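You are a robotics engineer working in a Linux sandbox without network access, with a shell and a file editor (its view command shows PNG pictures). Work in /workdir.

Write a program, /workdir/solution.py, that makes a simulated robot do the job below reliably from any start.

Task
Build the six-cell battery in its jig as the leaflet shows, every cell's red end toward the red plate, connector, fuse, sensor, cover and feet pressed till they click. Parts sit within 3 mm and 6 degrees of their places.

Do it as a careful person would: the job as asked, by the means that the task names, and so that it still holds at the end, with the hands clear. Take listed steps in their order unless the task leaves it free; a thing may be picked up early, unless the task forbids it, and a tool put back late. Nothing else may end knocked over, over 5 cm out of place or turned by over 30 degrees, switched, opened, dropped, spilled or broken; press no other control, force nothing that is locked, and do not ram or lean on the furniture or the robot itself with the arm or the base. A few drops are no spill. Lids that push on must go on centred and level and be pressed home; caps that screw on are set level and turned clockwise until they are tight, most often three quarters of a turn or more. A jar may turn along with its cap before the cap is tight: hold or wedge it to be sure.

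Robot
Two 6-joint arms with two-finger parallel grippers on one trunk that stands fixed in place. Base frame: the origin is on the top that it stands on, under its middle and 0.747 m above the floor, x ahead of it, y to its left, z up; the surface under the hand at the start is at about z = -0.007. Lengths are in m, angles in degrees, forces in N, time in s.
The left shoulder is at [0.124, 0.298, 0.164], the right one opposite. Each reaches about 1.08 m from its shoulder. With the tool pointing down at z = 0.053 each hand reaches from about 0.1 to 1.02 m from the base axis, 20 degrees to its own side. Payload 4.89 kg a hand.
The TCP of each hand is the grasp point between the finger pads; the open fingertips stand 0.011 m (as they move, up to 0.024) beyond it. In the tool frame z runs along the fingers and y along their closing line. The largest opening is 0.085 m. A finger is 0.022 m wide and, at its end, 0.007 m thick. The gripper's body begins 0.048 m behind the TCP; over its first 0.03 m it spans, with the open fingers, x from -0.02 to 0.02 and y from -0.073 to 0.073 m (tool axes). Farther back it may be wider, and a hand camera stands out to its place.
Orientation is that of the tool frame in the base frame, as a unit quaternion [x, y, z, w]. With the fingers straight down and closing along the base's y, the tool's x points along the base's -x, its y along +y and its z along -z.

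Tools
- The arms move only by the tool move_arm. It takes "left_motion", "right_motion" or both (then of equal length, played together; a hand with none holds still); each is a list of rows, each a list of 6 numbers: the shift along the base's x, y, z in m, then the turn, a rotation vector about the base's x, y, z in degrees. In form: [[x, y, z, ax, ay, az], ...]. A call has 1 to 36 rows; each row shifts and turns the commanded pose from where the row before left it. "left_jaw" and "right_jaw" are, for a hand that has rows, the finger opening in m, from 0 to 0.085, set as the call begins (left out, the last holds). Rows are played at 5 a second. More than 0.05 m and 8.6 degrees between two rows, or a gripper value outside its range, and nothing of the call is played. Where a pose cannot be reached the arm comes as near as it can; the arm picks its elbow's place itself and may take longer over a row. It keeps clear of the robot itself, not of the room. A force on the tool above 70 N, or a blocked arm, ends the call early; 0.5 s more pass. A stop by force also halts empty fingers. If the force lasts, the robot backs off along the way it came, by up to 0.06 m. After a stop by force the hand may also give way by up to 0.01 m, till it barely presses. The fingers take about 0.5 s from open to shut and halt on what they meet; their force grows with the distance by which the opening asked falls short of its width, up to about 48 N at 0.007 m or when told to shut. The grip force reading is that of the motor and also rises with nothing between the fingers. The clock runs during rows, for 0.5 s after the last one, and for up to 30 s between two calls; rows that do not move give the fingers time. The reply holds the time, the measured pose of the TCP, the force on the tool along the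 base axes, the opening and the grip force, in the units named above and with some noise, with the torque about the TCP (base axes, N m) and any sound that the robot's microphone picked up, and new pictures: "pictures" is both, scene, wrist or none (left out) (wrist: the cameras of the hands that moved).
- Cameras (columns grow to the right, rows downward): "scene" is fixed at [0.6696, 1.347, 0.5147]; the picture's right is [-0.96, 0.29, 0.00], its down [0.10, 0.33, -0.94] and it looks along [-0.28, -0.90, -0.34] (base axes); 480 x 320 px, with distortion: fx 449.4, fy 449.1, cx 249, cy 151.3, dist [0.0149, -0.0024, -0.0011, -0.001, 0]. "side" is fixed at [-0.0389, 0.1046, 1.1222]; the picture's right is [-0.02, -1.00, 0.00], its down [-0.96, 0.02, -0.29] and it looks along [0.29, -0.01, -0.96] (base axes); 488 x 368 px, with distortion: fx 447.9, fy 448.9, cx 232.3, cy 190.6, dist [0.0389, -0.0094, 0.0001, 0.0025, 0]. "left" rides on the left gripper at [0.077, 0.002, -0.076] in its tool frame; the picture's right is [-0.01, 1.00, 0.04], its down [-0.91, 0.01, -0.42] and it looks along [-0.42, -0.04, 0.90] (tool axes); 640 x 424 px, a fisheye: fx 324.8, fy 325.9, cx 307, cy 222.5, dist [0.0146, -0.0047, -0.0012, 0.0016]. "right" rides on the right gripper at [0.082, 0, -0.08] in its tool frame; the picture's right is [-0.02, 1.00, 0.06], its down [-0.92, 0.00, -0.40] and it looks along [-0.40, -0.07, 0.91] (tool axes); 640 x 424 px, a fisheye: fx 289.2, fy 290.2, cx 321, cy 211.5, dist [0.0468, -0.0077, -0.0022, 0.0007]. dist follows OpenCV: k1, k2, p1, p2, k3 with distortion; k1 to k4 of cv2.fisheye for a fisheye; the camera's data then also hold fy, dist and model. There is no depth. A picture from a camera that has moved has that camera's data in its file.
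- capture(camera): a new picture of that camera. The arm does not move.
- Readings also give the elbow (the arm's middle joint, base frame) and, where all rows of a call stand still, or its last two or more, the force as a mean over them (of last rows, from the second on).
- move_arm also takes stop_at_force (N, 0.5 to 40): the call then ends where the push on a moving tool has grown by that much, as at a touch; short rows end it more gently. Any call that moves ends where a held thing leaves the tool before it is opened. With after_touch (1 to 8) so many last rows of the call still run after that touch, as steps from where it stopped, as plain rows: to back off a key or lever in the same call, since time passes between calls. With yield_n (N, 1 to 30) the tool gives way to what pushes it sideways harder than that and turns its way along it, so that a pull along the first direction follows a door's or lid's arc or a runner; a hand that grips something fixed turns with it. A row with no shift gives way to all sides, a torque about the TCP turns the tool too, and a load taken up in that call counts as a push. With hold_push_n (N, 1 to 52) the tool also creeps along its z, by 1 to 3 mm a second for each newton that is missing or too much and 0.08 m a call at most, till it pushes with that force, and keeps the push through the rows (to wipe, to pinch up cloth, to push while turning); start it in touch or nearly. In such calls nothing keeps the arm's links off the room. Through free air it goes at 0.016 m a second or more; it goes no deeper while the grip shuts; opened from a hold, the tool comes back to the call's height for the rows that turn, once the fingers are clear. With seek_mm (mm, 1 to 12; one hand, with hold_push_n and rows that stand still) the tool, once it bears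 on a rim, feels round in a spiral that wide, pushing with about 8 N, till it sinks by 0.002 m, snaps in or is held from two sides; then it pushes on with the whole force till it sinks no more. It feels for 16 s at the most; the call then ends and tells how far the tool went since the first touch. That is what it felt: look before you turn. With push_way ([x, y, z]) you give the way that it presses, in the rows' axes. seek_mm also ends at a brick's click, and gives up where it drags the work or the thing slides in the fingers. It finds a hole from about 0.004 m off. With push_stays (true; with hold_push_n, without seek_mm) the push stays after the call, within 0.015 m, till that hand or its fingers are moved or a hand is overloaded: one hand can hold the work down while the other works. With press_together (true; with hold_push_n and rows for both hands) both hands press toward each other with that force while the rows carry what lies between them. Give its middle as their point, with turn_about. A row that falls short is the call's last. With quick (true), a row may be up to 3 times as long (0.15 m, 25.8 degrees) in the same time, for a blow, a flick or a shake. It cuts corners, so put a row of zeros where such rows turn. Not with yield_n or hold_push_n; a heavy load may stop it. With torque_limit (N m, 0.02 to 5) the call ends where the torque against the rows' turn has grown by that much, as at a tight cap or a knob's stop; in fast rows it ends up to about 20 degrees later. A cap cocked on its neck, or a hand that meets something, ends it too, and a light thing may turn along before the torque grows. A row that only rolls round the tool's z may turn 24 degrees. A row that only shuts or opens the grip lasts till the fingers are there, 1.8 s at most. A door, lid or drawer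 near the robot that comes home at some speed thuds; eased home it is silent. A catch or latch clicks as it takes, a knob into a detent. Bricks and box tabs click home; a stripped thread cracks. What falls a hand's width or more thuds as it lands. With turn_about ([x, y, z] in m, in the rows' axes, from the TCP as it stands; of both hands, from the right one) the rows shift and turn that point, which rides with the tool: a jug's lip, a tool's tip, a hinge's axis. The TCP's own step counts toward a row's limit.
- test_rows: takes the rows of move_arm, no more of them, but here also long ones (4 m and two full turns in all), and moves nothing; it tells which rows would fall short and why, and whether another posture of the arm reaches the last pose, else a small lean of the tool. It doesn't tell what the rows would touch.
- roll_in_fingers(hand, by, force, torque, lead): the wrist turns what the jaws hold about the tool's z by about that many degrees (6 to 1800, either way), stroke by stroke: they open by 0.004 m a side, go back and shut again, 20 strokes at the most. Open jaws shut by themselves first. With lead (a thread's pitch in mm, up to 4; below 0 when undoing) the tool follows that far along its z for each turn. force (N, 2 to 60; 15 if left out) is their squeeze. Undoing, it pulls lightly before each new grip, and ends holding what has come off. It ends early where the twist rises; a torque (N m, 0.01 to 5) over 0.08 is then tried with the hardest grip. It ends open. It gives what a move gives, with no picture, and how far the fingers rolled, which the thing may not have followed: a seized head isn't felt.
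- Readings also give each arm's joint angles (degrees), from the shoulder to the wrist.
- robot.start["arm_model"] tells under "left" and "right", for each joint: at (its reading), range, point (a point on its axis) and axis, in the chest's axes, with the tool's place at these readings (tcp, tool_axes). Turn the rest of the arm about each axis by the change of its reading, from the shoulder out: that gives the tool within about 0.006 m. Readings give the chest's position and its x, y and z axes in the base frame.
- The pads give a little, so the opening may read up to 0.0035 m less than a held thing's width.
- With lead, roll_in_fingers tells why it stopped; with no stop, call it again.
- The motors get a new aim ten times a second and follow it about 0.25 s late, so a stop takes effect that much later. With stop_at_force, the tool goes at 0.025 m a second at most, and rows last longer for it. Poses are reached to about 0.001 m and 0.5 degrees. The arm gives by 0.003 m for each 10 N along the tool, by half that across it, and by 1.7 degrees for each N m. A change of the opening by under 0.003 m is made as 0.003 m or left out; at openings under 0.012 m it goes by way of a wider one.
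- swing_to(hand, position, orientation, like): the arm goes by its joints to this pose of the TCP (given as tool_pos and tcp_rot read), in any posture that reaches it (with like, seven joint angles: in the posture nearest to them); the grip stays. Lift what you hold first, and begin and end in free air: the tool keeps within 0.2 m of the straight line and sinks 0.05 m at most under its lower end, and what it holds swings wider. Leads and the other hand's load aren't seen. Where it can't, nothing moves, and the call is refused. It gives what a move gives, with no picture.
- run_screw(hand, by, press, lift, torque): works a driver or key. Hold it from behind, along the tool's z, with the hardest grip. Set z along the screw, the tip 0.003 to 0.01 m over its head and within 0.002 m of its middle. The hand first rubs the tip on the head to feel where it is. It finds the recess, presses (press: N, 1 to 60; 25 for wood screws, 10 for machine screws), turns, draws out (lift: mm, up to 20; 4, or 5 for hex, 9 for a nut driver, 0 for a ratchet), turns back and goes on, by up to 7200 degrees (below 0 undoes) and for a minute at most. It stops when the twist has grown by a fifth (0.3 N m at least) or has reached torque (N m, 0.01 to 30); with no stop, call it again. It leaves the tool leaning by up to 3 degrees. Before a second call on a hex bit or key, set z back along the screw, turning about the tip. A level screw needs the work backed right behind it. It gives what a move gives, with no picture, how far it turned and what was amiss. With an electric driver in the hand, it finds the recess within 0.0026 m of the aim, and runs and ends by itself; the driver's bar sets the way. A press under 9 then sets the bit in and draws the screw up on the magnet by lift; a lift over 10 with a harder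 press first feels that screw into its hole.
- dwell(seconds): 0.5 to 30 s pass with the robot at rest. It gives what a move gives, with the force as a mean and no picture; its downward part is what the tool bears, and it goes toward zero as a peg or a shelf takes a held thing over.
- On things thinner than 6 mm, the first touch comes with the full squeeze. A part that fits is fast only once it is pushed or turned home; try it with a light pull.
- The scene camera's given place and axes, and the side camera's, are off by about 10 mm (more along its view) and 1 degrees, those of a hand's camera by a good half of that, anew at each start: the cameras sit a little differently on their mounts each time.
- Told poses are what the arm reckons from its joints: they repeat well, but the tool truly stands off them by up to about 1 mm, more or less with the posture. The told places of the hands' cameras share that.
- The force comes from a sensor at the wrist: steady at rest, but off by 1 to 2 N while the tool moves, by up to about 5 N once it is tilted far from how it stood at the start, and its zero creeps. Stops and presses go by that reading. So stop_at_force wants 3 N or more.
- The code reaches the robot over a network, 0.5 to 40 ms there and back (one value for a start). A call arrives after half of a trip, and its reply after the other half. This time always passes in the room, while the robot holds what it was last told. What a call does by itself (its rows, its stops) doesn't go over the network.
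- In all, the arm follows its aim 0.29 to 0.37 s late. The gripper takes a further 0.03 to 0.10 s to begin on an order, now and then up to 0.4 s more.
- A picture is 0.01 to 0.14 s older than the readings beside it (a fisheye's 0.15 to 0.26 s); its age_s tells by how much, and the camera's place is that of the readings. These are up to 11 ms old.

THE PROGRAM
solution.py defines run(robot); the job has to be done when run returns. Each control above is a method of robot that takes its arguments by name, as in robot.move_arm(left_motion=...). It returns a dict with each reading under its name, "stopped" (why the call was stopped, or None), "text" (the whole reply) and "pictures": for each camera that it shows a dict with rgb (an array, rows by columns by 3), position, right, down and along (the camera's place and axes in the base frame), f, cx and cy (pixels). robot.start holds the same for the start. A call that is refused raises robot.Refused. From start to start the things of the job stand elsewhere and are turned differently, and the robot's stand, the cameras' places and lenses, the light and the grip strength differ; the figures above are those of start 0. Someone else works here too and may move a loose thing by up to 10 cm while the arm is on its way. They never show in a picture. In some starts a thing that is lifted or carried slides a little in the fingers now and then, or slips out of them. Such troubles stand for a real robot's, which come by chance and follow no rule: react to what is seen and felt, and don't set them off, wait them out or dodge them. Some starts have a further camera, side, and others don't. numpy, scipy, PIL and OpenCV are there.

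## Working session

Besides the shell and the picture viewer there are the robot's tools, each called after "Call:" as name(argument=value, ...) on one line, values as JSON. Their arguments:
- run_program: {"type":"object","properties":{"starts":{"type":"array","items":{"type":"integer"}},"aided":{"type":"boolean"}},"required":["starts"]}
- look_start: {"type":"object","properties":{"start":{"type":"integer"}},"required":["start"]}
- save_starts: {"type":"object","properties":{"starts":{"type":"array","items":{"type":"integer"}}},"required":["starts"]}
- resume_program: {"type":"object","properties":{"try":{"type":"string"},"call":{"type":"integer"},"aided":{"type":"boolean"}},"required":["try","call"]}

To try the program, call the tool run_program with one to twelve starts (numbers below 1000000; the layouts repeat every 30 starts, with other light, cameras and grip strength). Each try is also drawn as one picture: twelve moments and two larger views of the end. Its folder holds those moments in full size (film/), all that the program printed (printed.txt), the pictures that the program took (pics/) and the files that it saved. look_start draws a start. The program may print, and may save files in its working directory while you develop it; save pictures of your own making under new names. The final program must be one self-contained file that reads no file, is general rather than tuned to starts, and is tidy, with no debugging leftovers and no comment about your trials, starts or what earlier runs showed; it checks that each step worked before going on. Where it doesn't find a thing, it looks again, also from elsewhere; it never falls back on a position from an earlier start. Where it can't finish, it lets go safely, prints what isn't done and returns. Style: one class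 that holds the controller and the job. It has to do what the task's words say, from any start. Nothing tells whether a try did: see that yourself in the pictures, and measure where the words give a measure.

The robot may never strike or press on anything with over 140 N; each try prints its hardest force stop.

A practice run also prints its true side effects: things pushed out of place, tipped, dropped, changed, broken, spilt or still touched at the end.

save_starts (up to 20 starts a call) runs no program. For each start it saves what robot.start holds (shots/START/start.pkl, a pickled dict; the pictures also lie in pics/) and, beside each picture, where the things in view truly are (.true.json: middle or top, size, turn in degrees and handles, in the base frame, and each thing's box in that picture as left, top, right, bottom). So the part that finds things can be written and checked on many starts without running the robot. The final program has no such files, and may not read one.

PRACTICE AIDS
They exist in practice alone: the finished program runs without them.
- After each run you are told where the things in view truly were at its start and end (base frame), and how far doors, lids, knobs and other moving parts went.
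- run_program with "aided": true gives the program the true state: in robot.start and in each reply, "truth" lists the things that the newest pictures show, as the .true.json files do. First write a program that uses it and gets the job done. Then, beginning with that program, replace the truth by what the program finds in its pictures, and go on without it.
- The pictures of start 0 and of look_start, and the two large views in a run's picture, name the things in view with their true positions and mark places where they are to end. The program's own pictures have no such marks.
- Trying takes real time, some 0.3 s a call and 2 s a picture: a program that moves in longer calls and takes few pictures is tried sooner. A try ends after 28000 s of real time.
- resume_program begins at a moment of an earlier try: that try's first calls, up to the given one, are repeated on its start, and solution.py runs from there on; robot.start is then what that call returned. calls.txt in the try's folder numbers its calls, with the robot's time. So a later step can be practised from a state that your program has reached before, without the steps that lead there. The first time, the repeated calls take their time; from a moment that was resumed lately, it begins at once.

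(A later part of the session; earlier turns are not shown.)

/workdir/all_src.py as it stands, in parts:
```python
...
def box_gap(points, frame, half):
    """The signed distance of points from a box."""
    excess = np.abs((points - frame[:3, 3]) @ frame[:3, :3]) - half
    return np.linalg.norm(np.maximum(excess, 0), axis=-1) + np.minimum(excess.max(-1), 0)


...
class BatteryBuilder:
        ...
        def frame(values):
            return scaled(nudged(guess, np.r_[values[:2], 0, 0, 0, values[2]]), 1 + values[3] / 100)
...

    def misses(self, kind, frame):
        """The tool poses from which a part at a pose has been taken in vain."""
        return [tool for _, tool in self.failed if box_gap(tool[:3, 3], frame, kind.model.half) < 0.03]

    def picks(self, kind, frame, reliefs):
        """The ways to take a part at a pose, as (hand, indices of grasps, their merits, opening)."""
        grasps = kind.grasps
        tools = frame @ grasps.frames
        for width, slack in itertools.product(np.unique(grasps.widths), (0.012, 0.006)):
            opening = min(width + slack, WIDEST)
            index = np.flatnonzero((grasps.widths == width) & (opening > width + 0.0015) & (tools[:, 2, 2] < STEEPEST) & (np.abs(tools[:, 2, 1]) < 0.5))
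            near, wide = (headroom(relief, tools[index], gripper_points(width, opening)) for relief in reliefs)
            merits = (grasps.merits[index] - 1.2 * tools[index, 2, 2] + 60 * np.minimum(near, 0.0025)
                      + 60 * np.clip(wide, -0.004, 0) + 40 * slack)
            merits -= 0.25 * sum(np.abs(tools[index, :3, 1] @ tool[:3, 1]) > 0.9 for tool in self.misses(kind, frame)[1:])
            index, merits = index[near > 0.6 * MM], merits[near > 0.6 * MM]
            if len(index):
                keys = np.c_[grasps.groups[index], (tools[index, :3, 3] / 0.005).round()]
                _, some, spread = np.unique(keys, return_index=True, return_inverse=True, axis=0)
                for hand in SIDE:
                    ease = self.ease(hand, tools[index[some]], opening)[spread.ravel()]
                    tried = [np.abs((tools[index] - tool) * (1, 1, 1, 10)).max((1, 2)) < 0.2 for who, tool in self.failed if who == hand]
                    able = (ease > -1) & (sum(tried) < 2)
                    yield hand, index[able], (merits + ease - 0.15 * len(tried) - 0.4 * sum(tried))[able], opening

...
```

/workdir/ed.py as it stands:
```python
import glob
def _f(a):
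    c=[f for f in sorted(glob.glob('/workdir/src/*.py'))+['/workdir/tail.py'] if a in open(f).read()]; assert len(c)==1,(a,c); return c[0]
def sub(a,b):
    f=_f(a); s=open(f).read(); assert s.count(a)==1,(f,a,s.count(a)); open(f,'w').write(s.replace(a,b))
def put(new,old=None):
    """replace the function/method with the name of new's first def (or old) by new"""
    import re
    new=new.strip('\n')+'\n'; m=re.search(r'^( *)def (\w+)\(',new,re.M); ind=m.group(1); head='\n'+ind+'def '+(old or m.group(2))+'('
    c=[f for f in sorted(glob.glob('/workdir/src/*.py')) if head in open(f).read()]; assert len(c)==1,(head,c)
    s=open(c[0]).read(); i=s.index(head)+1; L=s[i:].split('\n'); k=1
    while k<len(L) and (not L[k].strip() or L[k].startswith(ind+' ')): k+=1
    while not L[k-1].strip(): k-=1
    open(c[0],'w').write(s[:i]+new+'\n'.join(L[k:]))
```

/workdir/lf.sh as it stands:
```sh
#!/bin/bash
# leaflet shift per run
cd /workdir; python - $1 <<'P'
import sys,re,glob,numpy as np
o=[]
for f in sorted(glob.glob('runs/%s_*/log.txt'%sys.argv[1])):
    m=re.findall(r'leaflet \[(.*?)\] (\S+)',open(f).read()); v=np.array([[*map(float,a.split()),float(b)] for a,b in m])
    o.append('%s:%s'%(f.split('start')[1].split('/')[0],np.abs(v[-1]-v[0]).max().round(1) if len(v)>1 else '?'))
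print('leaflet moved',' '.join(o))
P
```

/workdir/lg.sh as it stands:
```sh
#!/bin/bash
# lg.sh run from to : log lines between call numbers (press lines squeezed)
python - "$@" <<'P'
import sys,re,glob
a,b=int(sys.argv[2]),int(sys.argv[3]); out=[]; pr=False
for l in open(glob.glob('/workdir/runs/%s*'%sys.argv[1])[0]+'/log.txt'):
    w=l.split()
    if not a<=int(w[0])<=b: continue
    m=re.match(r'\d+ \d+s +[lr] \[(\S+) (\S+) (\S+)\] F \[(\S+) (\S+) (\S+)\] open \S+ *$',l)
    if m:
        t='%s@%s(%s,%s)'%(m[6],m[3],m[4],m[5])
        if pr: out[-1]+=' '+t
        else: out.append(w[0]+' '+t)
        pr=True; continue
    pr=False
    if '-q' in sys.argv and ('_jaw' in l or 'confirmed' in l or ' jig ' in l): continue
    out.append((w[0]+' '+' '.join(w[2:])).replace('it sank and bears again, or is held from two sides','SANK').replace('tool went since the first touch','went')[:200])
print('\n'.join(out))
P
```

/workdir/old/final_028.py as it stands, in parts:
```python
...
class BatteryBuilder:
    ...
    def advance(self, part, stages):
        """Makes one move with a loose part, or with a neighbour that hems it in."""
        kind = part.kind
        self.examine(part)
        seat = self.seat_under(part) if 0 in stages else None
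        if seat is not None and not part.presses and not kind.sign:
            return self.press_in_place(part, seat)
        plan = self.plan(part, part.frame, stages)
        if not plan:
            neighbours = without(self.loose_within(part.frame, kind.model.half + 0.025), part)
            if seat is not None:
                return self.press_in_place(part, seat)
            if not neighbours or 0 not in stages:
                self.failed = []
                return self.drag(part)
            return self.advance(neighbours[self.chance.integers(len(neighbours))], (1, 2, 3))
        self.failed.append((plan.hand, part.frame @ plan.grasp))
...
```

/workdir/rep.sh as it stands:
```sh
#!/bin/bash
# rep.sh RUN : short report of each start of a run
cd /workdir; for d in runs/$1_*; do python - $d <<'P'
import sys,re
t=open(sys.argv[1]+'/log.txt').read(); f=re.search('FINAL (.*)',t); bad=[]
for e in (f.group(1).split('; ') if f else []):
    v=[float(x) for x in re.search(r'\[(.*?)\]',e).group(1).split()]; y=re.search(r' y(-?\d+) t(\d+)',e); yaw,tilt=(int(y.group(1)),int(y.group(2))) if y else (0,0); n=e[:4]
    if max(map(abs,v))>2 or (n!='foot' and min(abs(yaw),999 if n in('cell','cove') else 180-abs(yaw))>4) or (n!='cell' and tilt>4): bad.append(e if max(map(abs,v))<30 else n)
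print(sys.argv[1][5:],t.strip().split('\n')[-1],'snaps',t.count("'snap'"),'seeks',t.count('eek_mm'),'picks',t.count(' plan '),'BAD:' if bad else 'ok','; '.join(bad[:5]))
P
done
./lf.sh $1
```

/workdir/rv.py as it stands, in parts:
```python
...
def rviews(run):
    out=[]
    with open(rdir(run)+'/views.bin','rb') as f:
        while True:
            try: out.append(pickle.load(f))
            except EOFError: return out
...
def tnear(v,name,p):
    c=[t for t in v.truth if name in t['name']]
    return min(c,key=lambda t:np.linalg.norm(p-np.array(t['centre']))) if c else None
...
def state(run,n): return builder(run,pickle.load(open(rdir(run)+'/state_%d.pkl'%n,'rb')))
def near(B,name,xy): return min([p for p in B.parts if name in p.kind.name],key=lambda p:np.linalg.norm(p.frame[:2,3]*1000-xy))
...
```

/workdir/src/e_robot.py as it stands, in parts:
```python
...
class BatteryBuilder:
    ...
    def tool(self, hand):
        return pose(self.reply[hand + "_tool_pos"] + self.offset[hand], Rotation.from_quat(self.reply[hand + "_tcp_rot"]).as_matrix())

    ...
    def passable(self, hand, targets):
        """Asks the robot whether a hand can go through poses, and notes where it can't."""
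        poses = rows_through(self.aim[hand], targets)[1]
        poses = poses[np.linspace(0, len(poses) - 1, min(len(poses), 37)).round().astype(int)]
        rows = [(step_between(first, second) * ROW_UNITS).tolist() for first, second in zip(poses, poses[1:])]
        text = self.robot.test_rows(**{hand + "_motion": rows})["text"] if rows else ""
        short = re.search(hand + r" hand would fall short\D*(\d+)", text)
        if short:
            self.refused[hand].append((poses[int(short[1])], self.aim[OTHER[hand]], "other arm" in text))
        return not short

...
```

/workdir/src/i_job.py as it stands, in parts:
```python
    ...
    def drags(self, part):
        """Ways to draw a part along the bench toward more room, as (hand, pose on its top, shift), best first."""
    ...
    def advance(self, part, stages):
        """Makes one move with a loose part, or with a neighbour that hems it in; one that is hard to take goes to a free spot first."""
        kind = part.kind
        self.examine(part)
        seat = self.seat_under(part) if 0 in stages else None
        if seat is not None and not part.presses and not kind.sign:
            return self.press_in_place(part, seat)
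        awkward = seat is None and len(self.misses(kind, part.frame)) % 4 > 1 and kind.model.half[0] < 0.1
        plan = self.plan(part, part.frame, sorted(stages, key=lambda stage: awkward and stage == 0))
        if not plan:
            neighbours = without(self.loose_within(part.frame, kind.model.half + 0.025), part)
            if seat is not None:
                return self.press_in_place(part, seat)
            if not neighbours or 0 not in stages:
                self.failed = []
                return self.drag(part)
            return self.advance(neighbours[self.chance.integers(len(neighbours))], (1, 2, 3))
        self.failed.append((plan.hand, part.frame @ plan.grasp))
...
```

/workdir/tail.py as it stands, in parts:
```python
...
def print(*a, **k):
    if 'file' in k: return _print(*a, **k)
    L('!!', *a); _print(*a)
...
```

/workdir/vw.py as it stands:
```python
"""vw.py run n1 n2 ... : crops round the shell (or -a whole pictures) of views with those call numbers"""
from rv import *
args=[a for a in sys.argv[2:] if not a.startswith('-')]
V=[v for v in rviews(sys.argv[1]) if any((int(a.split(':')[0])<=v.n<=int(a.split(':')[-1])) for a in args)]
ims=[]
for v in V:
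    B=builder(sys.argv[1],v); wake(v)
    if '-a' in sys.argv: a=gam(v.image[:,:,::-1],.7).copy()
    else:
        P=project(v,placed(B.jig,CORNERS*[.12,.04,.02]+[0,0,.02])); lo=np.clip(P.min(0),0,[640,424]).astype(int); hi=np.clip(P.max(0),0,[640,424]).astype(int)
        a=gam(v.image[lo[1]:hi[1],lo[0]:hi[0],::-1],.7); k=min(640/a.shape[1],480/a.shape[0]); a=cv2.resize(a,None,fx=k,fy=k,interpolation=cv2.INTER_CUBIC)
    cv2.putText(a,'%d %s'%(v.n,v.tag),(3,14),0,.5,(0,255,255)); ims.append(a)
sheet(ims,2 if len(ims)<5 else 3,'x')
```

Call:
run_program(starts=[121,122,123,124,125,126,144], aided=true)

```text
start 121: the program ran to its end; ended at 1348 s after 1095 calls; force stops 0; side effects: none; picture: runs/035_start121/film.png
truly, at the start (base frame, m): battery shell middle [0.267, 0.282, 0.015], turned -92.0 degrees; minus plate middle [0.389, 0.116, 0.008], turned 2.0 degrees; link plate middle [0.231, -0.414, 0.015], turned 163.0 degrees; link plate middle [0.033, 0.139, 0.008], turned 33.0 degrees; plus plate middle [0.14, 0.304, 0.014], turned -126.0 degrees; battery cell middle [0.491, -0.314, 0.009], turned -140.0 degrees; battery cell middle [0.239, -0.347, 0.015], turned 5.0 degrees; battery cell middle [0.517, -0.41, 0.009], turned -76.0 degrees; battery cell middle [0.179, -0.214, 0.015], turned -111.0 degrees; battery cell middle [0.224, -0.478, 0.015], turned 136.0 degrees; battery cell middle [0.369, 0.008, 0.009], turned -95.0 degrees; protection board middle [0.426, -0.538, 0.009], turned 102.0 degrees; battery connector middle [0.129, 0.031, 0.004], turned 150.0 degrees; thermal fuse middle [0.276, -0.201, 0.01], turned 159.0 degrees; heat sensor middle [0.282, -0.246, 0.01], turned 37.0 degrees; battery cover middle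 [0.38, 0.331, 0.012], turned -69.0 degrees
truly, at the end (base frame, m): battery shell middle [0.243, -0.016, 0.02], turned -87.0 degrees; minus plate middle [0.232, 0.094, 0.022], turned -87.0 degrees; link plate middle [0.239, -0.053, 0.022], turned 93.0 degrees; link plate middle [0.236, 0.02, 0.022], turned 93.0 degrees; plus plate middle [0.243, -0.127, 0.022], turned -87.0 degrees; battery cell middle [0.226, -0.018, 0.022], turned -87.0 degrees; battery cell middle [0.248, -0.016, 0.022], turned -87.0 degrees; battery cell middle [0.23, -0.091, 0.022], turned -87.0 degrees; battery cell middle [0.222, 0.056, 0.022], turned -87.0 degrees; battery cell middle [0.245, 0.058, 0.022], turned -87.0 degrees; battery cell middle [0.252, -0.09, 0.022], turned -87.0 degrees; protection board middle [0.263, 0.03, 0.022], turned -87.0 degrees; battery connector middle [0.266, -0.034, 0.024], turned -87.0 degrees; thermal fuse middle [0.268, -0.065, 0.022], turned 93.0 degrees; heat sensor middle [0.269, -0.088, 0.022], turned 93.0 degrees; battery cover middle [0.243, -0.016, 0.029], turned -87.0 degrees
cell: the right arm stopped short: stopped in row 3 (right hand): the held thing left the tool; the commanded pose is now the measured one
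cover: the left arm stopped short: stopped in row 9 (left hand): the held thing left the tool; the commanded pose is now the measured one
The battery is built.

start 122: the program ran to its end; ended at 1367 s after 1165 calls; force stops 0; side effects: none; picture: runs/035_start122/film.png
truly, at the start (base frame, m): battery shell middle [0.432, 0.364, 0.009], turned 52.0 degrees; minus plate middle [0.184, 0.235, 0.002], turned 50.0 degrees; link plate middle [0.34, 0.394, 0.008], turned -145.0 degrees; link plate middle [0.222, 0.158, 0.002], turned 167.0 degrees; plus plate middle [0.249, 0.42, 0.002], turned -36.0 degrees; battery cell middle [0.21, -0.053, 0.002], turned 78.0 degrees; battery cell middle [0.278, -0.09, 0.002], turned -162.0 degrees; battery cell middle [0.435, 0.112, 0.002], turned 135.0 degrees; battery cell middle [0.471, -0.434, 0.002], turned -144.0 degrees; battery cell middle [0.257, -0.369, 0.008], turned -68.0 degrees; battery cell middle [0.385, -0.467, 0.002], turned -115.0 degrees; protection board middle [0.438, -0.028, 0.002], turned 106.0 degrees; battery connector middle [0.297, -0.178, 0.003], turned -2.0 degrees; thermal fuse middle [0.11, -0.108, -0.003], turned -49.0 degrees; heat sensor middle [0.207, -0.456, -0.003], turned -102.0 degrees; battery cover middle [0.318, 0.543, 0.003], turned 170.0 degrees
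truly, at the end (base frame, m): battery shell middle [0.328, 0.061, 0.012], turned -100.0 degrees; minus plate middle [0.341, 0.163, 0.014], turned -100.0 degrees; link plate middle [0.317, 0.028, 0.014], turned 80.0 degrees; link plate middle [0.329, 0.096, 0.014], turned -100.0 degrees; plus plate middle [0.306, -0.04, 0.014], turned 80.0 degrees; battery cell middle [0.325, 0.132, 0.015], turned -100.0 degrees; battery cell middle [0.322, -0.008, 0.015], turned -100.0 degrees; battery cell middle [0.301, -0.004, 0.015], turned -100.0 degrees; battery cell middle [0.313, 0.064, 0.015], turned -100.0 degrees; battery cell middle [0.345, 0.128, 0.015], turned -100.0 degrees; battery cell middle [0.334, 0.061, 0.015], turned -100.0 degrees; protection board middle [0.356, 0.099, 0.015], turned -100.0 degrees; battery connector middle [0.346, 0.04, 0.016], turned -100.0 degrees; thermal fuse middle [0.341, 0.012, 0.015], turned -100.0 degrees; heat sensor middle [0.337, -0.009, 0.015], turned -100.0 degrees; battery cover middle [0.328, 0.061, 0.021], turned -100.0 degrees
sensor: there is no free way for the left arm
The battery is built.

start 123: the program ran to its end; ended at 1439 s after 1131 calls; force stops 1, the hardest at 70 N; side effects: none; picture: runs/035_start123/film.png
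truly, at the start (base frame, m): battery shell middle [0.401, 0.31, 0.011], turned 72.0 degrees; minus plate middle [0.439, 0.03, 0.004], turned -114.0 degrees; link plate middle [0.293, 0.316, 0.01], turned 75.0 degrees; link plate middle [0.306, 0.161, 0.01], turned 89.0 degrees; plus plate middle [0.219, 0.374, 0.004], turned -66.0 degrees; battery cell middle [0.171, 0.05, 0.004], turned -131.0 degrees; battery cell middle [0.234, -0.163, 0.004], turned -176.0 degrees; battery cell middle [0.373, -0.071, 0.004], turned -60.0 degrees; battery cell middle [0.48, -0.4, 0.004], turned 169.0 degrees; battery cell middle [0.353, -0.546, 0.004], turned -15.0 degrees; battery cell middle [0.086, -0.175, 0.004], turned 97.0 degrees; protection board middle [0.295, -0.386, 0.01], turned -29.0 degrees; battery connector middle [0.349, -0.189, 0.0], turned 65.0 degrees; thermal fuse middle [0.079, -0.009, 0.0], turned 120.0 degrees; heat sensor middle [0.361, -0.302, 0.004], turned -103.0 degrees; battery cover middle [0.483, 0.186, 0.006], turned -112.0 degrees
truly, at the end (base frame, m): battery shell middle [0.267, -0.019, 0.014], turned -104.0 degrees; minus plate middle [0.285, 0.079, 0.016], turned 76.0 degrees; link plate middle [0.27, 0.015, 0.016], turned -104.0 degrees; link plate middle [0.254, -0.05, 0.016], turned -104.0 degrees; plus plate middle [0.239, -0.114, 0.016], turned -104.0 degrees; battery cell middle [0.236, -0.08, 0.016], turned -104.0 degrees; battery cell middle [0.272, -0.021, 0.016], turned -104.0 degrees; battery cell middle [0.252, -0.015, 0.016], turned -104.0 degrees; battery cell middle [0.267, 0.049, 0.016], turned -104.0 degrees; battery cell middle [0.256, -0.085, 0.017], turned -104.0 degrees; battery cell middle [0.287, 0.044,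 0.016], turned -104.0 degrees; protection board middle [0.296, 0.016, 0.016], turned 76.0 degrees; battery connector middle [0.282, -0.04, 0.018], turned -104.0 degrees; battery cover middle [0.267, -0.019, 0.022], turned -104.0 degrees; rubber foot middle [0.266, -0.108, 0.029], turned 51.0 degrees; rubber foot middle [0.307, 0.061, 0.029], turned 52.0 degrees
board: the left arm stopped short: stopped in row 2 (left hand): the held thing left the tool; the commanded pose is now the measured one
The battery is built.

start 124: the program ran to its end; ended at 1308 s after 1061 calls; force stops 0; side effects: none; picture: runs/035_start124/film.png
truly, at the start (base frame, m): battery shell middle [0.483, 0.231, 0.014], turned 71.0 degrees; minus plate middle [0.44, -0.064, 0.007], turned -168.0 degrees; link plate middle [0.125, 0.143, 0.007], turned -149.0 degrees; link plate middle [0.282, 0.023, 0.013], turned -53.0 degrees; plus plate middle [0.124, 0.184, 0.007], turned -88.0 degrees; battery cell middle [0.257, -0.155, 0.008], turned 107.0 degrees; battery cell middle [0.154, -0.366, 0.008], turned 117.0 degrees; battery cell middle [0.442, -0.139, 0.008], turned -170.0 degrees; battery cell middle [0.442, -0.23, 0.008], turned -106.0 degrees; battery cell middle [0.404, -0.425, 0.014], turned 92.0 degrees; battery cell middle [0.271, -0.426, 0.014], turned -141.0 degrees; protection board middle [0.429, -0.583, 0.019], turned 114.0 degrees; battery connector middle [0.18, -0.076, 0.002], turned -2.0 degrees; thermal fuse middle [0.385, -0.538, 0.008], turned 146.0 degrees; heat sensor middle [0.393, -0.587, 0.008], turned 0.0 degrees; battery cover middle [0.371, 0.173, 0.01], turned 76.0 degrees
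truly, at the end (base frame, m): battery shell middle [0.342, -0.154, 0.019], turned -88.0 degrees; minus plate middle [0.333, -0.041, 0.021], turned 92.0 degrees; link plate middle [0.336, -0.117, 0.021], turned -88.0 degrees; link plate middle [0.338, -0.193, 0.021], turned 91.0 degrees; plus plate middle [0.34, -0.269, 0.021], turned -88.0 degrees; battery cell middle [0.348, -0.155, 0.021], turned -88.0 degrees; battery cell middle [0.346, -0.079, 0.021], turned -88.0 degrees; battery cell middle [0.328, -0.231, 0.021], turned -88.0 degrees; battery cell middle [0.325, -0.155, 0.021], turned -88.0 degrees; battery cell middle [0.322, -0.079, 0.021], turned -88.0 degrees; battery cell middle [0.351, -0.23, 0.021], turned -88.0 degrees; protection board middle [0.364, -0.107, 0.021], turned 92.0 degrees; battery connector middle [0.366, -0.173, 0.023], turned -88.0 degrees; thermal fuse middle [0.367, -0.205, 0.021], turned -88.0 degrees; heat sensor middle [0.368, -0.229, 0.021], turned 92.0 degrees; battery cover middle [0.342, -0.154, 0.028], turned -88.0 degrees
The battery is built.

start 125: the program ran to its end; ended at 1416 s after 1161 calls; force stops 0; side effects: none; picture: runs/035_start125/film.png
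truly, at the start (base frame, m): battery shell middle [0.397, 0.311, 0.011], turned 79.0 degrees; minus plate middle [0.643, 0.278, 0.004], turned -163.0 degrees; link plate middle [0.221, 0.338, 0.004], turned -71.0 degrees; link plate middle [0.45, 0.109, 0.004], turned -67.0 degrees; plus plate middle [0.35, 0.435, 0.01], turned -27.0 degrees; battery cell middle [0.151, -0.038, 0.005], turned 166.0 degrees; battery cell middle [0.109, -0.101, 0.005], turned -73.0 degrees; battery cell middle [0.192, 0.068, 0.005], turned -64.0 degrees; battery cell middle [0.521, -0.293, 0.005], turned -77.0 degrees; battery cell middle [0.37, -0.483, 0.005], turned 17.0 degrees; battery cell middle [0.215, -0.285, 0.011], turned 111.0 degrees; protection board middle [0.356, -0.352, 0.011], turned -15.0 degrees; battery connector middle [0.405, -0.161, 0.006], turned -27.0 degrees; thermal fuse middle [0.28, -0.226, 0.006], turned -61.0 degrees; heat sensor middle [0.515, -0.39, 0.0], turned -137.0 degrees; battery cover middle [0.558, 0.378, 0.006], turned 85.0 degrees
truly, at the end (base frame, m): battery shell middle [0.343, 0.058, 0.015], turned -99.0 degrees; minus plate middle [0.355, 0.164, 0.017], turned -99.0 degrees; link plate middle [0.343, 0.094, 0.017], turned -99.0 degrees; link plate middle [0.333, 0.024, 0.017], turned -99.0 degrees; plus plate middle [0.321, -0.046, 0.017], turned 81.0 degrees; battery cell middle [0.338, 0.13, 0.018], turned -99.0 degrees; battery cell middle [0.337, -0.013, 0.018], turned -99.0 degrees; battery cell middle [0.316, -0.01, 0.018], turned -99.0 degrees; battery cell middle [0.327, 0.06, 0.018], turned -99.0 degrees; battery cell middle [0.349, 0.057, 0.018], turned -99.0 degrees; battery cell middle [0.359, 0.127, 0.018], turned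 -99.0 degrees; protection board middle [0.372, 0.098, 0.018], turned -99.0 degrees; battery connector middle [0.362, 0.037, 0.019], turned -99.0 degrees; thermal fuse middle [0.357, 0.007, 0.018], turned -99.0 degrees; heat sensor middle [0.354, -0.014, 0.018], turned -99.0 degrees; battery cover middle [0.343, 0.058, 0.024], turned -99.0 degrees
foot: the left arm can't go that way
foot: the left arm can't go that way
The battery is built.

start 126: the program ran to its end; ended at 1975 s after 1565 calls; force stops 0; side effects: none; picture: runs/035_start126/film.png
truly, at the start (base frame, m): battery shell middle [0.4, 0.346, 0.014], turned -88.0 degrees; minus plate middle [0.45, 0.111, 0.007], turned 147.0 degrees; link plate middle [0.266, 0.426, 0.007], turned -160.0 degrees; link plate middle [0.179, 0.101, 0.007], turned -84.0 degrees; plus plate middle [0.304, 0.314, 0.013], turned 98.0 degrees; battery cell middle [0.272, -0.085, 0.011], turned -165.0 degrees; battery cell middle [0.162, -0.14, 0.011], turned -36.0 degrees; battery cell middle [0.436, -0.006, 0.008], turned 116.0 degrees; battery cell middle [0.417, -0.484, 0.008], turned 43.0 degrees; battery cell middle [0.337, -0.348, 0.014], turned 80.0 degrees; battery cell middle [0.441, -0.146, 0.014], turned -16.0 degrees; protection board middle [0.45, -0.247, 0.002], turned 76.0 degrees; battery connector middle [0.248, -0.224, 0.009], turned -49.0 degrees; thermal fuse middle [0.257, -0.293, 0.009], turned -111.0 degrees; heat sensor middle [0.156, 0.04, 0.003], turned -18.0 degrees; battery cover middle [0.576, 0.427, 0.011], turned 13.0 degrees
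truly, at the end (base frame, m): battery shell middle [0.328, 0.067, 0.018], turned -101.0 degrees; minus plate middle [0.343, 0.172, 0.02], turned -101.0 degrees; link plate middle [0.316, 0.034, 0.02], turned -101.0 degrees; link plate middle [0.33, 0.103, 0.02], turned 78.0 degrees; plus plate middle [0.303, -0.036, 0.02], turned -101.0 degrees; battery cell middle [0.347, 0.135, 0.021], turned -101.0 degrees; battery cell middle [0.32, -0.003, 0.021], turned -101.0 degrees; battery cell middle [0.333, 0.066, 0.021], turned -101.0 degrees; battery cell middle [0.313, 0.07, 0.021], turned -101.0 degrees; battery cell middle [0.326, 0.139, 0.021], turned -101.0 degrees; battery cell middle [0.299, 0.0, 0.021], turned -101.0 degrees; protection board middle [0.358, 0.106, 0.021], turned -101.0 degrees; battery connector middle [0.346, 0.045, 0.022], turned 79.0 degrees; thermal fuse middle [0.34, 0.016, 0.022], turned -101.0 degrees; heat sensor middle [0.336, -0.005, 0.021], turned -101.0 degrees; battery cover middle [0.328, 0.067, 0.027], turned -101.0 degrees
minus plate: the left arm stopped short: stopped in row 2 (left hand): the held thing left the tool; the commanded pose is now the measured one
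plus plate: the left arm stopped short: stopped in row 5 (left hand): the held thing left the tool; the commanded pose is now the measured one
plus plate: the left arm stopped short: stopped in row 13 (left hand): the held thing left the tool; the commanded pose is now the measured one
plus plate: the right arm stopped short: stopped in row 13 (right hand): the held thing left the tool; the commanded pose is now the measured one
plus plate: the right arm stopped short: stopped in row 31 (right hand): the held thing left the tool; the commanded pose is now the measured one
plus plate: the left arm stopped short: stopped in row 2 (left hand): the held thing left the tool; the commanded pose is now the measured one
plus plate: the left arm stopped short: stopped in row 2 (left hand): the held thing left the tool; the commanded pose is now the measured one
The battery is built.

start 144: the program ran to its end; ended at 2864 s after 1997 calls; force stops 0; side effects: none; picture: runs/035_start144/film.png
truly, at the start (base frame, m): battery shell middle [0.339, 0.244, 0.009], turned -82.0 degrees; minus plate middle [0.174, -0.154, 0.002], turned 30.0 degrees; link plate middle [0.094, 0.284, -0.004], turned -72.0 degrees; link plate middle [0.175, 0.156, 0.008], turned 48.0 degrees; plus plate middle [-0.003, 0.142, 0.002], turned -107.0 degrees; battery cell middle [0.241, -0.26, 0.003], turned -10.0 degrees; battery cell middle [0.367, -0.031, 0.003], turned 158.0 degrees; battery cell middle [0.237, -0.374, 0.009], turned -94.0 degrees; battery cell middle [0.4, -0.178, 0.003], turned 9.0 degrees; battery cell middle [0.338, -0.244, 0.003], turned 175.0 degrees; battery cell middle [0.373, -0.618, 0.003], turned 85.0 degrees; protection board middle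 [0.56, -0.387, 0.003], turned 180.0 degrees; battery connector middle [0.294, -0.333, 0.005], turned 39.0 degrees; thermal fuse middle [0.367, -0.538, 0.004], turned -158.0 degrees; heat sensor middle [0.213, -0.457, -0.002], turned -6.0 degrees; battery cover middle [0.238, 0.213, 0.006], turned 108.0 degrees
truly, at the end (base frame, m): battery shell middle [0.278, -0.094, 0.013], turned -79.0 degrees; link plate middle [0.279, -0.13, 0.015], turned 101.0 degrees; link plate middle [0.266, -0.06, 0.015], turned -79.0 degrees; plus plate middle [0.293, -0.199, 0.015], turned -79.0 degrees; battery cell middle [0.296, -0.163, 0.016], turned -79.0 degrees; battery cell middle [0.284, -0.093, 0.016], turned -79.0 degrees; battery cell middle [0.271, -0.024, 0.016], turned -79.0 degrees; battery cell middle [0.275, -0.167, 0.016], turned -79.0 degrees; battery cell middle [0.249, -0.028, 0.016], turned -79.0 degrees; battery cell middle [0.262, -0.098, 0.016], turned -79.0 degrees; protection board middle [0.291, -0.047, 0.015], turned 101.0 degrees; battery connector middle [0.303, -0.108, 0.017], turned -79.0 degrees; battery cover middle [0.278, -0.094, 0.022], turned -79.0 degrees; rubber foot middle [0.317, -0.181, 0.029], turned 51.0 degrees; rubber foot middle [0.282, 0.001, 0.029], turned 179.0 degrees; leaflet middle [0.615, -0.12, 0.118], turned -81.0 degrees
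link plate: the link plate wasn't where it had been seen
link plate: the left arm can't go that way
link plate: the left arm can't go that way
link plate: the left arm can't go that way
link plate: the left arm can't go that way
link plate: the right arm can't go that way
link plate: the right arm can't go that way
link plate: the link plate wasn't where it had been seen
The battery is built.
```

```bash
cd /workdir; ./rep.sh 035; grep -c pop runs/035_*/log.txt | tr '\n' ' '; grep -n -E "limit|blocked" runs/035_start123/log.txt | cut -c1-300; awk '{ if (match($0,/F \[[^]]*\]/)) { s=substr($0,RSTART+3,RLENGTH-4); split(s,a," "); if (a[3]>44) print } }' runs/035_start123/log.txt | cut -c1-150
```

```text
035_start121 1094 1348s done wall 1497 cpu 215 snaps 6 seeks 0 picks 23 ok 
035_start122 1164 1366s done wall 1508 cpu 195 snaps 6 seeks 0 picks 23 ok 
035_start123 1130 1439s done wall 1578 cpu 231 snaps 6 seeks 0 picks 23 ok 
035_start124 1060 1308s done wall 1439 cpu 218 snaps 6 seeks 0 picks 21 ok 
035_start125 1160 1415s done wall 1567 cpu 210 snaps 6 seeks 0 picks 24 ok 
035_start126 1564 1974s done wall 2087 cpu 299 snaps 6 seeks 0 picks 35 BAD: fuse [0.2 0.1 2.3] y0 t0
035_start144 1996 2863s done wall 2937 cpu 522 snaps 6 seeks 0 picks 28 ok 
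leaflet moved 121:0.3 122:0.7 123:0.3 124:0.2 125:0.7 126:0.7 144:1.0
runs/035_start121/log.txt:0 runs/035_start122/log.txt:0 runs/035_start123/log.txt:0 runs/035_start124/log.txt:0 runs/035_start125/log.txt:0 runs/035_start126/log.txt:0 runs/035_start144/log.txt:0 185:696 938s  r [271 -86.2 48.1] F [-2 0 4] open 0.0/65 the force on the tool passed its limit at 70 N (the readings are from after the stop) {'heard': 'snap'}
```

```bash
cd /workdir && ./lg.sh 035_start123 665 705 | cut -c1-200; echo; grep -E "==|plan|!!|stock|examined|jaw 0 |jaw 0.00" runs/035_start126/log.txt | awk '/== plus/{p=1} /== board/{p=0} p' | grep -v "== " | cut -c1-140 | sed 's/the left arm stopped short: stopped in//; s/the right arm stopped short: stopped in//' | head -70
```

```text
665 25@42.2(-0,0) 30@42.1(-2,-1)
670 r ht_jaw 0.0194 [271.6 -85.5 42.7] F [-1 1 0] open 18.8/0
676 lower 0.9 err [0.5 0.3 0.9]
680 10@49.1(0,-0) 18@48.8(-2,0) 24@48.6(-1,-0) 26@48.6(-1,-0) 32@48.4(-2,-2) 34@48.4(-0,1) 39@48.3(-1,0) 42@48.2(0,1)
696 r [271 -86.2 48.1] F [-2 0 4] open 0.0/65 the force on the tool passed its limit at 70 N (the readings are from after the stop) {'heard': 'snap'}
698 8@48(-2,-1)
704 == cell [86 -175.3 4.1] wall 1132

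349 488s  examined up [0 0 1] est-true [-0.1 -0 -0.1] yaw -90 tilt 0
349 488s  plan left seat 0 w 5/17 tilt 0>0 tip [0 0 1.4] [303 -35.3 19.3]
361 508s  l ft_jaw 0 [303.2 314 38.7] F [-0 0 1] open 4.9/26 
366 510s !! plus plate:  row 5 (left hand): the held thing left the tool; the commanded pose is now th
367 512s  l ft_jaw 0.006 [352.5 131 89.6] F [0 0 0] open 5.9/0 
375 520s stock plus [336 223] 0.98 MISSING []
384 533s  examined up [-0 1 0] est-true [0.4 -0.7 -1] yaw -108 tilt 90
384 533s  plan left seat None w 40/52 tilt 60>30 tip [-0 8.3 -1.7] [208.8 96.3 6.9]
400 553s !! plus plate:  row 13 (left hand): the held thing left the tool; the commanded pose is now t
409 562s stock plus [204 216] 0.98 MISSING []
418 576s  examined up [0 1 -0] est-true [0 0.2 -1] yaw -92 tilt 90
418 576s  plan right seat None w 40/52 tilt 0>0 tip [0 -1.5 -0] [208.8 96.3 1]
451 624s  examined up [0 1 0] est-true [-0.3 0.5 -1] yaw -90 tilt 90
451 624s  plan right seat None w 40/52 tilt 53>37 tip [-0 7 -0.7] [208.8 96.3 6.9]
467 643s !! plus plate:  row 13 (right hand): the held thing left the tool; the commanded pose is now
479 653s stock plus [179 110] 1.02 MISSING []
491 669s  examined up [-0 1 -0] est-true [0.9 0.3 -1] yaw -118 tilt 90
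491 669s  plan right seat None w 40/52 tilt 0>0 tip [0 -1.5 -0] [208.8 96.3 1]
508 692s !! plus plate:  row 31 (right hand): the held thing left the tool; the commanded pose is now
520 703s stock plus [203 98] 0.96 MISSING []
532 718s  examined up [0 1 0] est-true [-0.5 0.1 -1] yaw -94 tilt 90
532 718s  plan left seat None w 40/52 tilt 53>37 tip [-0 7 -0.7] [208.8 96.3 6.9]
565 762s  examined up [0 -0 1] est-true [0.3 0.3 -0.1] yaw -90 tilt 0
565 762s  plan left seat None w 5/17 tilt 0>0 tip [0 0 1.4] [208.8 96.3 6.9]
574 787s  l ft_jaw 0 [207.8 96.6 32.3] F [1 -0 1] open 4.9/25 
576 789s !! plus plate:  row 2 (left hand): the held thing left the tool; the commanded pose is now th
577 790s  l ft_jaw 0.006 [207.9 96.5 89.5] F [0 0 -0] open 5.9/0 
585 797s stock plus [208 97] 0.65 MISSING []
594 810s  examined up [-0 -0 1] est-true [-0.4 0.5 -0.1] yaw 90 tilt 0
594 810s  plan left seat None w 40/52 tilt 0>0 tip [0 0 -3.6] [208.8 96.3 6.9]
622 858s  examined up [-0 -0 1] est-true [0.5 0.1 -0.1] yaw 90 tilt 0
622 858s  plan left seat None w 40/52 tilt 0>0 tip [0 0 -3.6] [208.8 96.3 6.9]
650 903s  examined up [-0 -0 1] est-true [-0.2 0.4 -0.1] yaw 90 tilt 0
650 903s  plan left seat None w 40/52 tilt 0>0 tip [0 0 -3.6] [208.8 96.3 6.9]
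666 936s !! plus plate:  row 2 (left hand): the held thing left the tool; the commanded pose is now th
675 945s stock plus [208 96] 0.93 MISSING []
684 958s  examined up [0 -0 1] est-true [0.1 -0.2 -0.1] yaw 90 tilt 0
684 958s  plan right seat 0 w 5/17 tilt 0>0 tip [0 0 1.4] [303 -35.3 19.3]
696 976s  r ht_jaw 0 [208.3 97.4 33.3] F [0 1 2] open 5.1/25 
711 990s  r ht_jaw 0.009 [302.6 -35 46.1] F [0 1 1] open 8.1/0 
```

```bash
cd /workdir && python - <<'P'
from ed import *
sub('''        awkward = seat is None and len(self.misses(kind, part.frame)) % 4 > 1 and kind.model.half[0] < 0.1
        plan = self.plan(part, part.frame, sorted(stages, key=lambda stage: awkward and stage == 0))
''','''        plan = self.plan(part, part.frame, stages)
''')
sub('''    def misses(self, kind, frame):
        """The tool poses from which a part at a pose has been taken in vain."""
        return [tool for _, tool in self.failed if box_gap(tool[:3, 3], frame, kind.model.half) < 0.03]

''','')
sub('''        tools = frame @ grasps.frames
        for width, slack''','''        tools = frame @ grasps.frames
        misses = [tool for _, tool in self.failed if box_gap(tool[:3, 3], frame, kind.model.half) < 0.03]
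        for width, slack''')
sub('for tool in self.misses(kind, frame)[1:])','for tool in misses[1:])')
P
grep -E "==|plan|!!|stock|examined|test " runs/035_start144/log.txt | awk '/== link/{p=1} /== plus/{p=0} p' | cut -c1-200 | sed 's/hand would fall short//' | head -70
```

```text
199 278s == link plate [175.2 155.6 8.1] wall 500
220 309s  examined up [0 -0 1] est-true [-0.3 -1 0.1] yaw 91 tilt 0
220 309s  plan right seat 0 w 5/17 tilt 0>0 tip [0 0 1.4] [265.9 -60.4 14.5]
254 345s == link plate [93.3 283.8 -3.9] wall 554
266 357s  examined up [-0 1 0] est-true [0.1 -0.3 0.1] yaw -2 tilt 90
277 381s == link plate [88 249.2 -3.9] wall 589
298 421s  examined up [-0 1 0] est-true [1 -0.3 0.1] yaw 90 tilt 90
309 440s == link plate [87.9 250.2 -3.9] wall 640
324 466s  examined up [-0 1 0] est-true [0.2 0.6 0.1] yaw 90 tilt 90
335 485s == link plate [87.1 250.1 -3.9] wall 683
344 496s  examined up [0 1 -0] est-true [-0.2 0.2 0.1] yaw -90 tilt 90
358 526s == link plate [86.7 250.7 -3.9] wall 721
370 546s  examined up [0 1 0] est-true [0.8 0.6 0.1] yaw 90 tilt 90
381 567s == link plate [87.7 251.1 -3.9] wall 758
390 578s  examined up [-0 1 0] est-true [0.5 0.1 0.1] yaw 90 tilt 90
401 598s == link plate [88.4 252.6 -3.9] wall 787
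410 608s  examined up [0 1 0] est-true [-0.5 -0.7 0.1] yaw -90 tilt 90
421 627s == link plate [90.4 253.8 -3.9] wall 864
430 638s  examined up [-0 1 0] est-true [0.7 0.3 0.1] yaw 90 tilt 90
444 666s == link plate [90.6 253.8 -3.9] wall 900
456 690s  examined up [-0 1 0] est-true [0.7 -0.2 0.1] yaw 91 tilt 90
467 708s == link plate [90.6 254.3 -3.9] wall 936
476 718s  examined up [-0 1 0] est-true [0.5 0.1 0.1] yaw 90 tilt 90
490 744s == link plate [90.4 254.6 -3.9] wall 970
502 764s  examined up [-0 1 0] est-true [1.3 0.3 0.1] yaw 90 tilt 90
520 802s == link plate [90.2 254.8 -3.9] wall 1016
529 818s  examined up [-0 1 0] est-true [0.6 -0.1 0.1] yaw 90 tilt 90
543 842s == link plate [89.5 254.4 -3.9] wall 1054
555 866s  examined up [-0 1 0] est-true [0.3 0.5 0.1] yaw 90 tilt 90
569 890s == link plate [89.2 255 -3.9] wall 1098
581 910s  examined up [-0 1 0] est-true [0.5 0.3 0.1] yaw 90 tilt 90
592 933s == link plate [88.4 254.8 -3.9] wall 1135
601 943s  examined up [-0 1 0] est-true [0.7 0.3 0.1] yaw 90 tilt 90
618 976s == link plate [88.6 254.8 -3.9] wall 1174
627 987s  examined up [-0 1 0] est-true [0.6 -0.3 0.1] yaw 90 tilt 90
638 1006s == link plate [86.5 254.2 -3.9] wall 1205
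653 1034s  examined up [-0 1 0] est-true [1.1 -0.3 0.1] yaw 89 tilt 90
667 1061s == link plate [87 254.2 -3.9] wall 1248
679 1083s  examined up [-0 1 0] est-true [0.5 -0.2 0.1] yaw 90 tilt 90
693 1111s == link plate [86.4 254.3 -3.9] wall 1287
705 1131s  examined up [-0 1 0] est-true [0.3 -0.2 0.1] yaw 90 tilt 90
719 1157s == link plate [86.2 254.3 -3.9] wall 1324
737 1196s  examined up [-0 1 0] est-true [0.5 -0.1 0.1] yaw 90 tilt 90
748 1215s == link plate [86.4 254.4 -3.9] wall 1374
757 1230s  examined up [-0 1 0] est-true [0.3 -0.2 0.1] yaw 90 tilt 90
771 1256s == link plate [86.2 254.3 -3.9] wall 1410
780 1267s  examined up [-0 1 0] est-true [0 0.1 0.1] yaw 90 tilt 90
791 1286s == link plate [85.9 254.6 -3.9] wall 1441
804 1312s  examined up [-0 1 0] est-true [0.1 -0.1 0.1] yaw 90 tilt 90
819 1342s == link plate [86 254.4 -3.9] wall 1497
831 1362s  examined up [-0 1 0] est-true [0.5 0.2 0.1] yaw 90 tilt 90
845 1390s == link plate [85.4 254.7 -3.9] wall 1536
869 1435s stock link [87 287] 0.87 MISSING []
869 1435s !! link plate: the link plate wasn't where it had been seen
872 1438s == link plate [87.7 287.6 -3.9] wall 1573
893 1477s  examined up [-0 1 -0] est-true [0.2 0.6 0.1] yaw 90 tilt 90
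893 1477s  plan left seat None w 40/52 tilt 53>37 tip [-0 7 -0.7] [398.4 34.9 2.1]
901 1492s  test left : row 2 (row 2: the arm would meet the robot's body; short by 0.004 m and 0.0 degrees; no clear posture reaches the last pose from here; it does with the tool
901 1492s !! link plate: the left arm can't go that way
904 1494s == link plate [88 287.5 -3.9] wall 1608
920 1529s  examined up [0 1 0] est-true [0.2 0.5 0.1] yaw 90 tilt 90
920 1529s  plan left seat None w 40/52 tilt 53>37 tip [-0 7 -0.7] [398.4 34.9 2.1]
928 1543s  test left : row 2 (row 2: the arm would meet the robot's body; short by 0.006 m and 0.0 degrees; no clear posture reaches the last pose from here; it does with the tool
928 1543s !! link plate: the left arm can't go that way
931 1545s == link plate [89.9 288.4 -3.9] wall 1641
943 1564s  examined up [-0 1 -0] est-true [0.2 0.7 0.1] yaw 89 tilt 90
943 1564s  plan left seat None w 40/52 tilt 53>37 tip [-0 7 -0.7] [398.4 34.9 2.1]
951 1578s  test left : row 2 (row 2: the arm would meet the robot's body; short by 0.005 m and 0.0 degrees; no clear posture reaches the last pose from here; it does with the tool
951 1578s !! link plate: the left arm can't go that way
954 1580s == link plate [88.3 287.7 -3.9] wall 1670
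```

```bash
cd /workdir && grep -E "==|plan|!!|stock" runs/035_start144/log.txt | awk '$1>950 && $1<1200' | cut -c1-120; ./lg.sh 035_start144 266 360 | cut -c1-150 | grep -v examined; cat rv.py | head -40; cat t_dg.py; grep -n "def robot_clearance" -A22 src/a_kin.py
```

```text
951 1578s !! link plate: the left arm can't go that way
954 1580s == link plate [88.3 287.7 -3.9] wall 1670
963 1591s  plan left seat None w 40/52 tilt 53>37 tip [-0 7 -0.7] [398.4 34.9 2.1]
968 1598s !! link plate: the left arm can't go that way
971 1600s == link plate [90.1 288.2 -3.9] wall 1689
983 1619s  plan right seat None w 40/46 tilt 45>45 tip [-0 6.1 -2.4] [398.4 34.9 -3.9]
994 1642s !! link plate: the right arm can't go that way
997 1644s == link plate [89 287.7 -3.9] wall 1724
1006 1658s  plan right seat None w 40/46 tilt 45>45 tip [-0 6.1 -2.4] [398.4 34.9 -3.9]
1012 1671s !! link plate: the right arm can't go that way
1015 1673s == link plate [87.9 287.5 -3.9] wall 1750
1052 1748s == link plate [82 253.3 -3.9] wall 1806
1076 1792s stock link [86 287] 0.93 MISSING []
1076 1792s !! link plate: the link plate wasn't where it had been seen
1079 1796s == link plate [86.9 287.3 -3.9] wall 1847
1088 1806s  plan left seat None w 40/52 tilt 53>37 tip [-0 7 -0.7] [398.4 34.9 2.1]
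1112 1842s == link plate [398.4 34.9 2.1] wall 1886
1121 1853s  plan left seat 1 w 5/17 tilt 0>0 tip [0 0 1.4] [279.3 -129.9 14.5]
1155 1884s == plus plate [-2.7 141.5 2.1] wall 1926
1164 1896s  plan left seat 0 w 5/17 tilt 0>0 tip [0 0 1.4] [292.4 -199.7 14.5]
1198 1931s == board [558.7 -386.8 2.6] wall 1974
273 lower -0.6 err [0.3 0.1 -0.6]
277 == link plate [88 249.2 -3.9] wall 589
305 lower -0.5 err [-0.1 0.2 -0.5]
309 == link plate [87.9 250.2 -3.9] wall 640
331 lower -0.5 err [-0.1 -0 -0.5]
335 == link plate [87.1 250.1 -3.9] wall 683
354 lower -0.1 err [-1.3 -0.1 -0.1]
358 == link plate [86.7 250.7 -3.9] wall 721
"""replay helpers for runs with views.bin"""
from dev import *
import zlib, __main__
class Refused(Exception): pass
__main__.Refused=Refused
def rdir(run): return sorted(glob.glob('/workdir/runs/%s*'%run))[0]
def rviews(run):
    out=[]
    with open(rdir(run)+'/views.bin','rb') as f:
        while True:
            try: out.append(pickle.load(f))
            except EOFError: return out
_K={}
def builder(run,v):
    B=BatteryBuilder.__new__(BatteryBuilder); st=pickle.loads(pickle.dumps(v.state if hasattr(v,'state') else v)); vars(B).update(st)
    if run not in _K: _K.clear(); _K[run]=dict(pickle.loads(zlib.decompress(open(rdir(run)+'/big.bin','rb').read())),kinds=part_kinds(B.scale),jig_shape=jig_model(B.scale))
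    vars(B).update(_K[run])
    for p in B.parts: p.kind=B.kinds[p.kind]
    vars(B).pop('parks',0); vars(B).setdefault('dismissed',[]); B.bare=B.ground; B.map_battery(); vars(B).setdefault('refused',{h:[] for h in SIDE})
    for p in B.parts: vars(p).setdefault('presses',0); vars(p).setdefault('trust',.6)
    for k,x in dict(doubts=[],knocks=0,site=(B.jig,B.kinds['shell'].model.half+(.008,.018,.03))).items(): vars(B).setdefault(k,x)
    if B.load: B.load.part=B.parts[B.load.part]
    return B
def tnear(v,name,p):
    c=[t for t in v.truth if name in t['name']]
    return min(c,key=lambda t:np.linalg.norm(p-np.array(t['centre']))) if c else None
def sheet(ims,cols,name):
    h=max(i.shape[0] for i in ims); w=max(i.shape[1] for i in ims); ims=[np.pad(i,((0,h-i.shape[0]+2),(0,w-i.shape[1]+2),(0,0))) for i in ims]
    ims+=[ims[0]*0]*(-len(ims)%cols); cv2.imwrite('/workdir/v/%s.png'%name,np.vstack([np.hstack(ims[k:k+cols]) for k in range(0,len(ims),cols)]))
def state(run,n): return builder(run,pickle.load(open(rdir(run)+'/state_%d.pkl'%n,'rb')))
def near(B,name,xy): return min([p for p in B.parts if name in p.kind.name],key=lambda p:np.linalg.norm(p.frame[:2,3]*1000-xy))
def show(p): return 'NONE' if not p else '%s seat %s w %.0f/%.0f tilt %.0f>%.0f tip %s m %.2f'%((p.hand[0],p.seat,p.width*1000,p.opening*1000)+tuple(np.degrees(np.arccos(-np.clip((x@p.grasp)[2,2],-1,1))) for x in (p.part.frame,p.goal))+((placed(p.grasp,tip_reach(p.width)*EZ)*1000).round(),getattr(p,'merit',0)))
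"""t_dg.py half : for listed bad cases compare found pose with refined true pose"""
from cs import *
BAD={'000_start31':(28,34),'000_start33':(59,),'000_start35':(24,64),'000_start40':(36,60),'000_start30':(36,),'000_start34':(42,60,64),'000_start36':(28,50),'000_start41':(28,60),'013_start30':(76,208),'013_start35':(226,),'013_start32':(179,),'015_start33':(122,142),'015_start34':(275,),'015_start48':(179,650)}
half=int(sys.argv[1]); rs=sorted(BAD)[half::2]; res={**pickle.load(open('cases/res0.bin','rb')),**pickle.load(open('cases/res1.bin','rb'))}
for f in rs:
  for name,w,t,i in pickle.load(open('cases/%s.pkl'%f,'rb')):
    if w[0].n not in BAD[f]: continue
    B=builder(f,w[0]); p=B.parts[i]; w=[B.read(wake(v)) for v in w]; k=p.kind
    vs=B.cut_outs(k,p.frame[:3,3],w,p)
    def sc(F):
        e,s=pose_scores(k.model,F[None],vs); return e[0],s[0],B.refine(k.model,F,vs,windows=())[1]
    c=[B.refine(k.model,F,vs,(1,1,1,3,3,3))[0] for F in tframe(t)+[pose(t['centre'],turn(EZ,t['yaw']))]]
    best=max(c,key=lambda F:sc(F)[0]*sc(F)[2]); pr=B.refine(k.model,p.frame,vs,(3,3,2,4,4,5),(6,4,3,2))[0]
    print(f,w[0].n,name[:6],' | '.join('%s %.0f %.2f %.2f d%.1f'%(n,*sc(F),np.linalg.norm(F[:3,3]-t['centre'])*1000) for n,F in (('found',res[f,w[0].n]),('true',best),('prior',pr))))
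198:def robot_clearance(hand, tools, other_tools, opening=WIDEST):
199-    """For each tool pose, the room left to the robot's own parts; negative out of reach."""
200-    joints, links = arm_state(hand, tools, opening)
201-    gap = np.min([link_gaps(links[:, 5:], LINK_RADII[5:], links[:, :3], LINK_RADII[:3]).min((1, 2)),
202-                  link_gaps(links[:, 3:], LINK_RADII[3:], POST, POST_RADII).min((1, 2)), arm_gap(hand, tools, other_tools, opening)], 0)
203-    return np.where(((joints > JOINT_LOW) & (joints < JOINT_HIGH)).all(1), gap - SELF_MARGIN, -1.0)
204-
205-
206-def robot_balls(hand, tool, other_tool):
207-    """Middles and radii of balls that fill what a hand's camera may see of the post and the arms."""
208-    links = np.vstack([POST[0], arm_state(hand, tool)[1][0, :6], arm_state(OTHER[hand], other_tool)[1][0]])
209-    return np.linspace(links[:, 0], links[:, 1], 12).reshape(-1, 3), np.tile(np.r_[POST_BULK, LINK_BULK[:6], LINK_BULK], 12)
210-
211-
212-def rows_through(start, targets):
213-    """The rows, rounded as the robot rounds them, that lead through poses; and the poses before and after each."""
214-    rows, poses = [], [start]
215-    for target in targets:
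216-        count = max(np.linalg.norm((target - poses[-1])[:3, 3]) / 0.045, np.linalg.norm(turn_between(poses[-1], target)) / 8, 1)
217-        for left in range(int(np.ceil(count)), 0, -1):
218-            step = (step_between(poses[-1], target) / left).round(1)
219-            rows.append((step * ROW_UNITS).tolist())
220-            poses.append(nudged(poses[-1], step))
```

```bash
cd /workdir && cat > t_hook.py <<'P'
from rv import *
import time
run='035_start144'
V=[v for v in rviews(run) if v.tag=='examine' and 250<v.n<1100]
for n in (254,277,309,358,543,845,872,1079):
    v=[v for v in V if v.n>n][0]; t=tnear(v,'link',np.array([.09,.28,0])); print(n,t['centre'],t['yaw'],t['size'] if 'size' in t else '')
B=state(run,904); p=near(B,'link',(90,280)); print(p.frame.round(3))
t=time.time(); D=B.drags(p); print(time.time()-t,len(D))
for h,top,pull in D[:3]: print(h,top.round(3),pull.round(3))
P
python t_hook.py; python vw.py 035_start144 255:300 >/dev/null
```

```text
254 [0.094, 0.284, -0.004] -72.0 [0.005, 0.04, 0.017]
277 [0.093, 0.285, -0.004] -163.0 [0.005, 0.04, 0.017]
309 [0.093, 0.284, -0.004] -162.0 [0.005, 0.04, 0.017]
358 [0.093, 0.285, -0.004] -163.0 [0.005, 0.04, 0.017]
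543 [0.095, 0.289, -0.004] -170.0 [0.005, 0.04, 0.017]
845 [0.088, 0.287, -0.004] -150.0 [0.005, 0.04, 0.017]
872 [0.088, 0.287, -0.004] -150.0 [0.005, 0.04, 0.017]
1079 [0.087, 0.287, -0.004] -147.0 [0.005, 0.04, 0.017]
[[ 0.49 -0.   -0.87  0.09]
 [-0.87 -0.   -0.49  0.29]
 [-0.    1.   -0.   -0.  ]
 [ 0.    0.    0.    1.  ]]
7.341310024261475 2413
left [[ 0.    1.    0.    0.09]
 [ 0.87 -0.    0.5   0.28]
 [ 0.5   0.   -0.87  0.03]
 [ 0.    0.    0.    1.  ]] [-0.01 -0.03  0.  ]
left [[-0.   -1.    0.    0.09]
 [-0.87  0.    0.5   0.28]
 [-0.5   0.   -0.87  0.03]
 [ 0.    0.    0.    1.  ]] [-0.01 -0.03  0.  ]
left [[ 0.43 -0.87 -0.25  0.09]
 [-0.75 -0.5   0.43  0.28]
 [-0.5   0.   -0.87  0.03]
 [ 0.    0.    0.    1.  ]] [-0.01 -0.03  0.  ]Traceback (most recent call last):
  File "/workdir/vw.py", line 11, in <module>
    a=gam(v.image[lo[1]:hi[1],lo[0]:hi[0],::-1],.7); k=min(640/a.shape[1],480/a.shape[0]); a=cv2.resize(a,None,fx=k,fy=k,interpolation=cv2.INTER_CUBIC)
                                                                          ~~~^~~~~~~~~~~
ZeroDivisionError: division by zero
```

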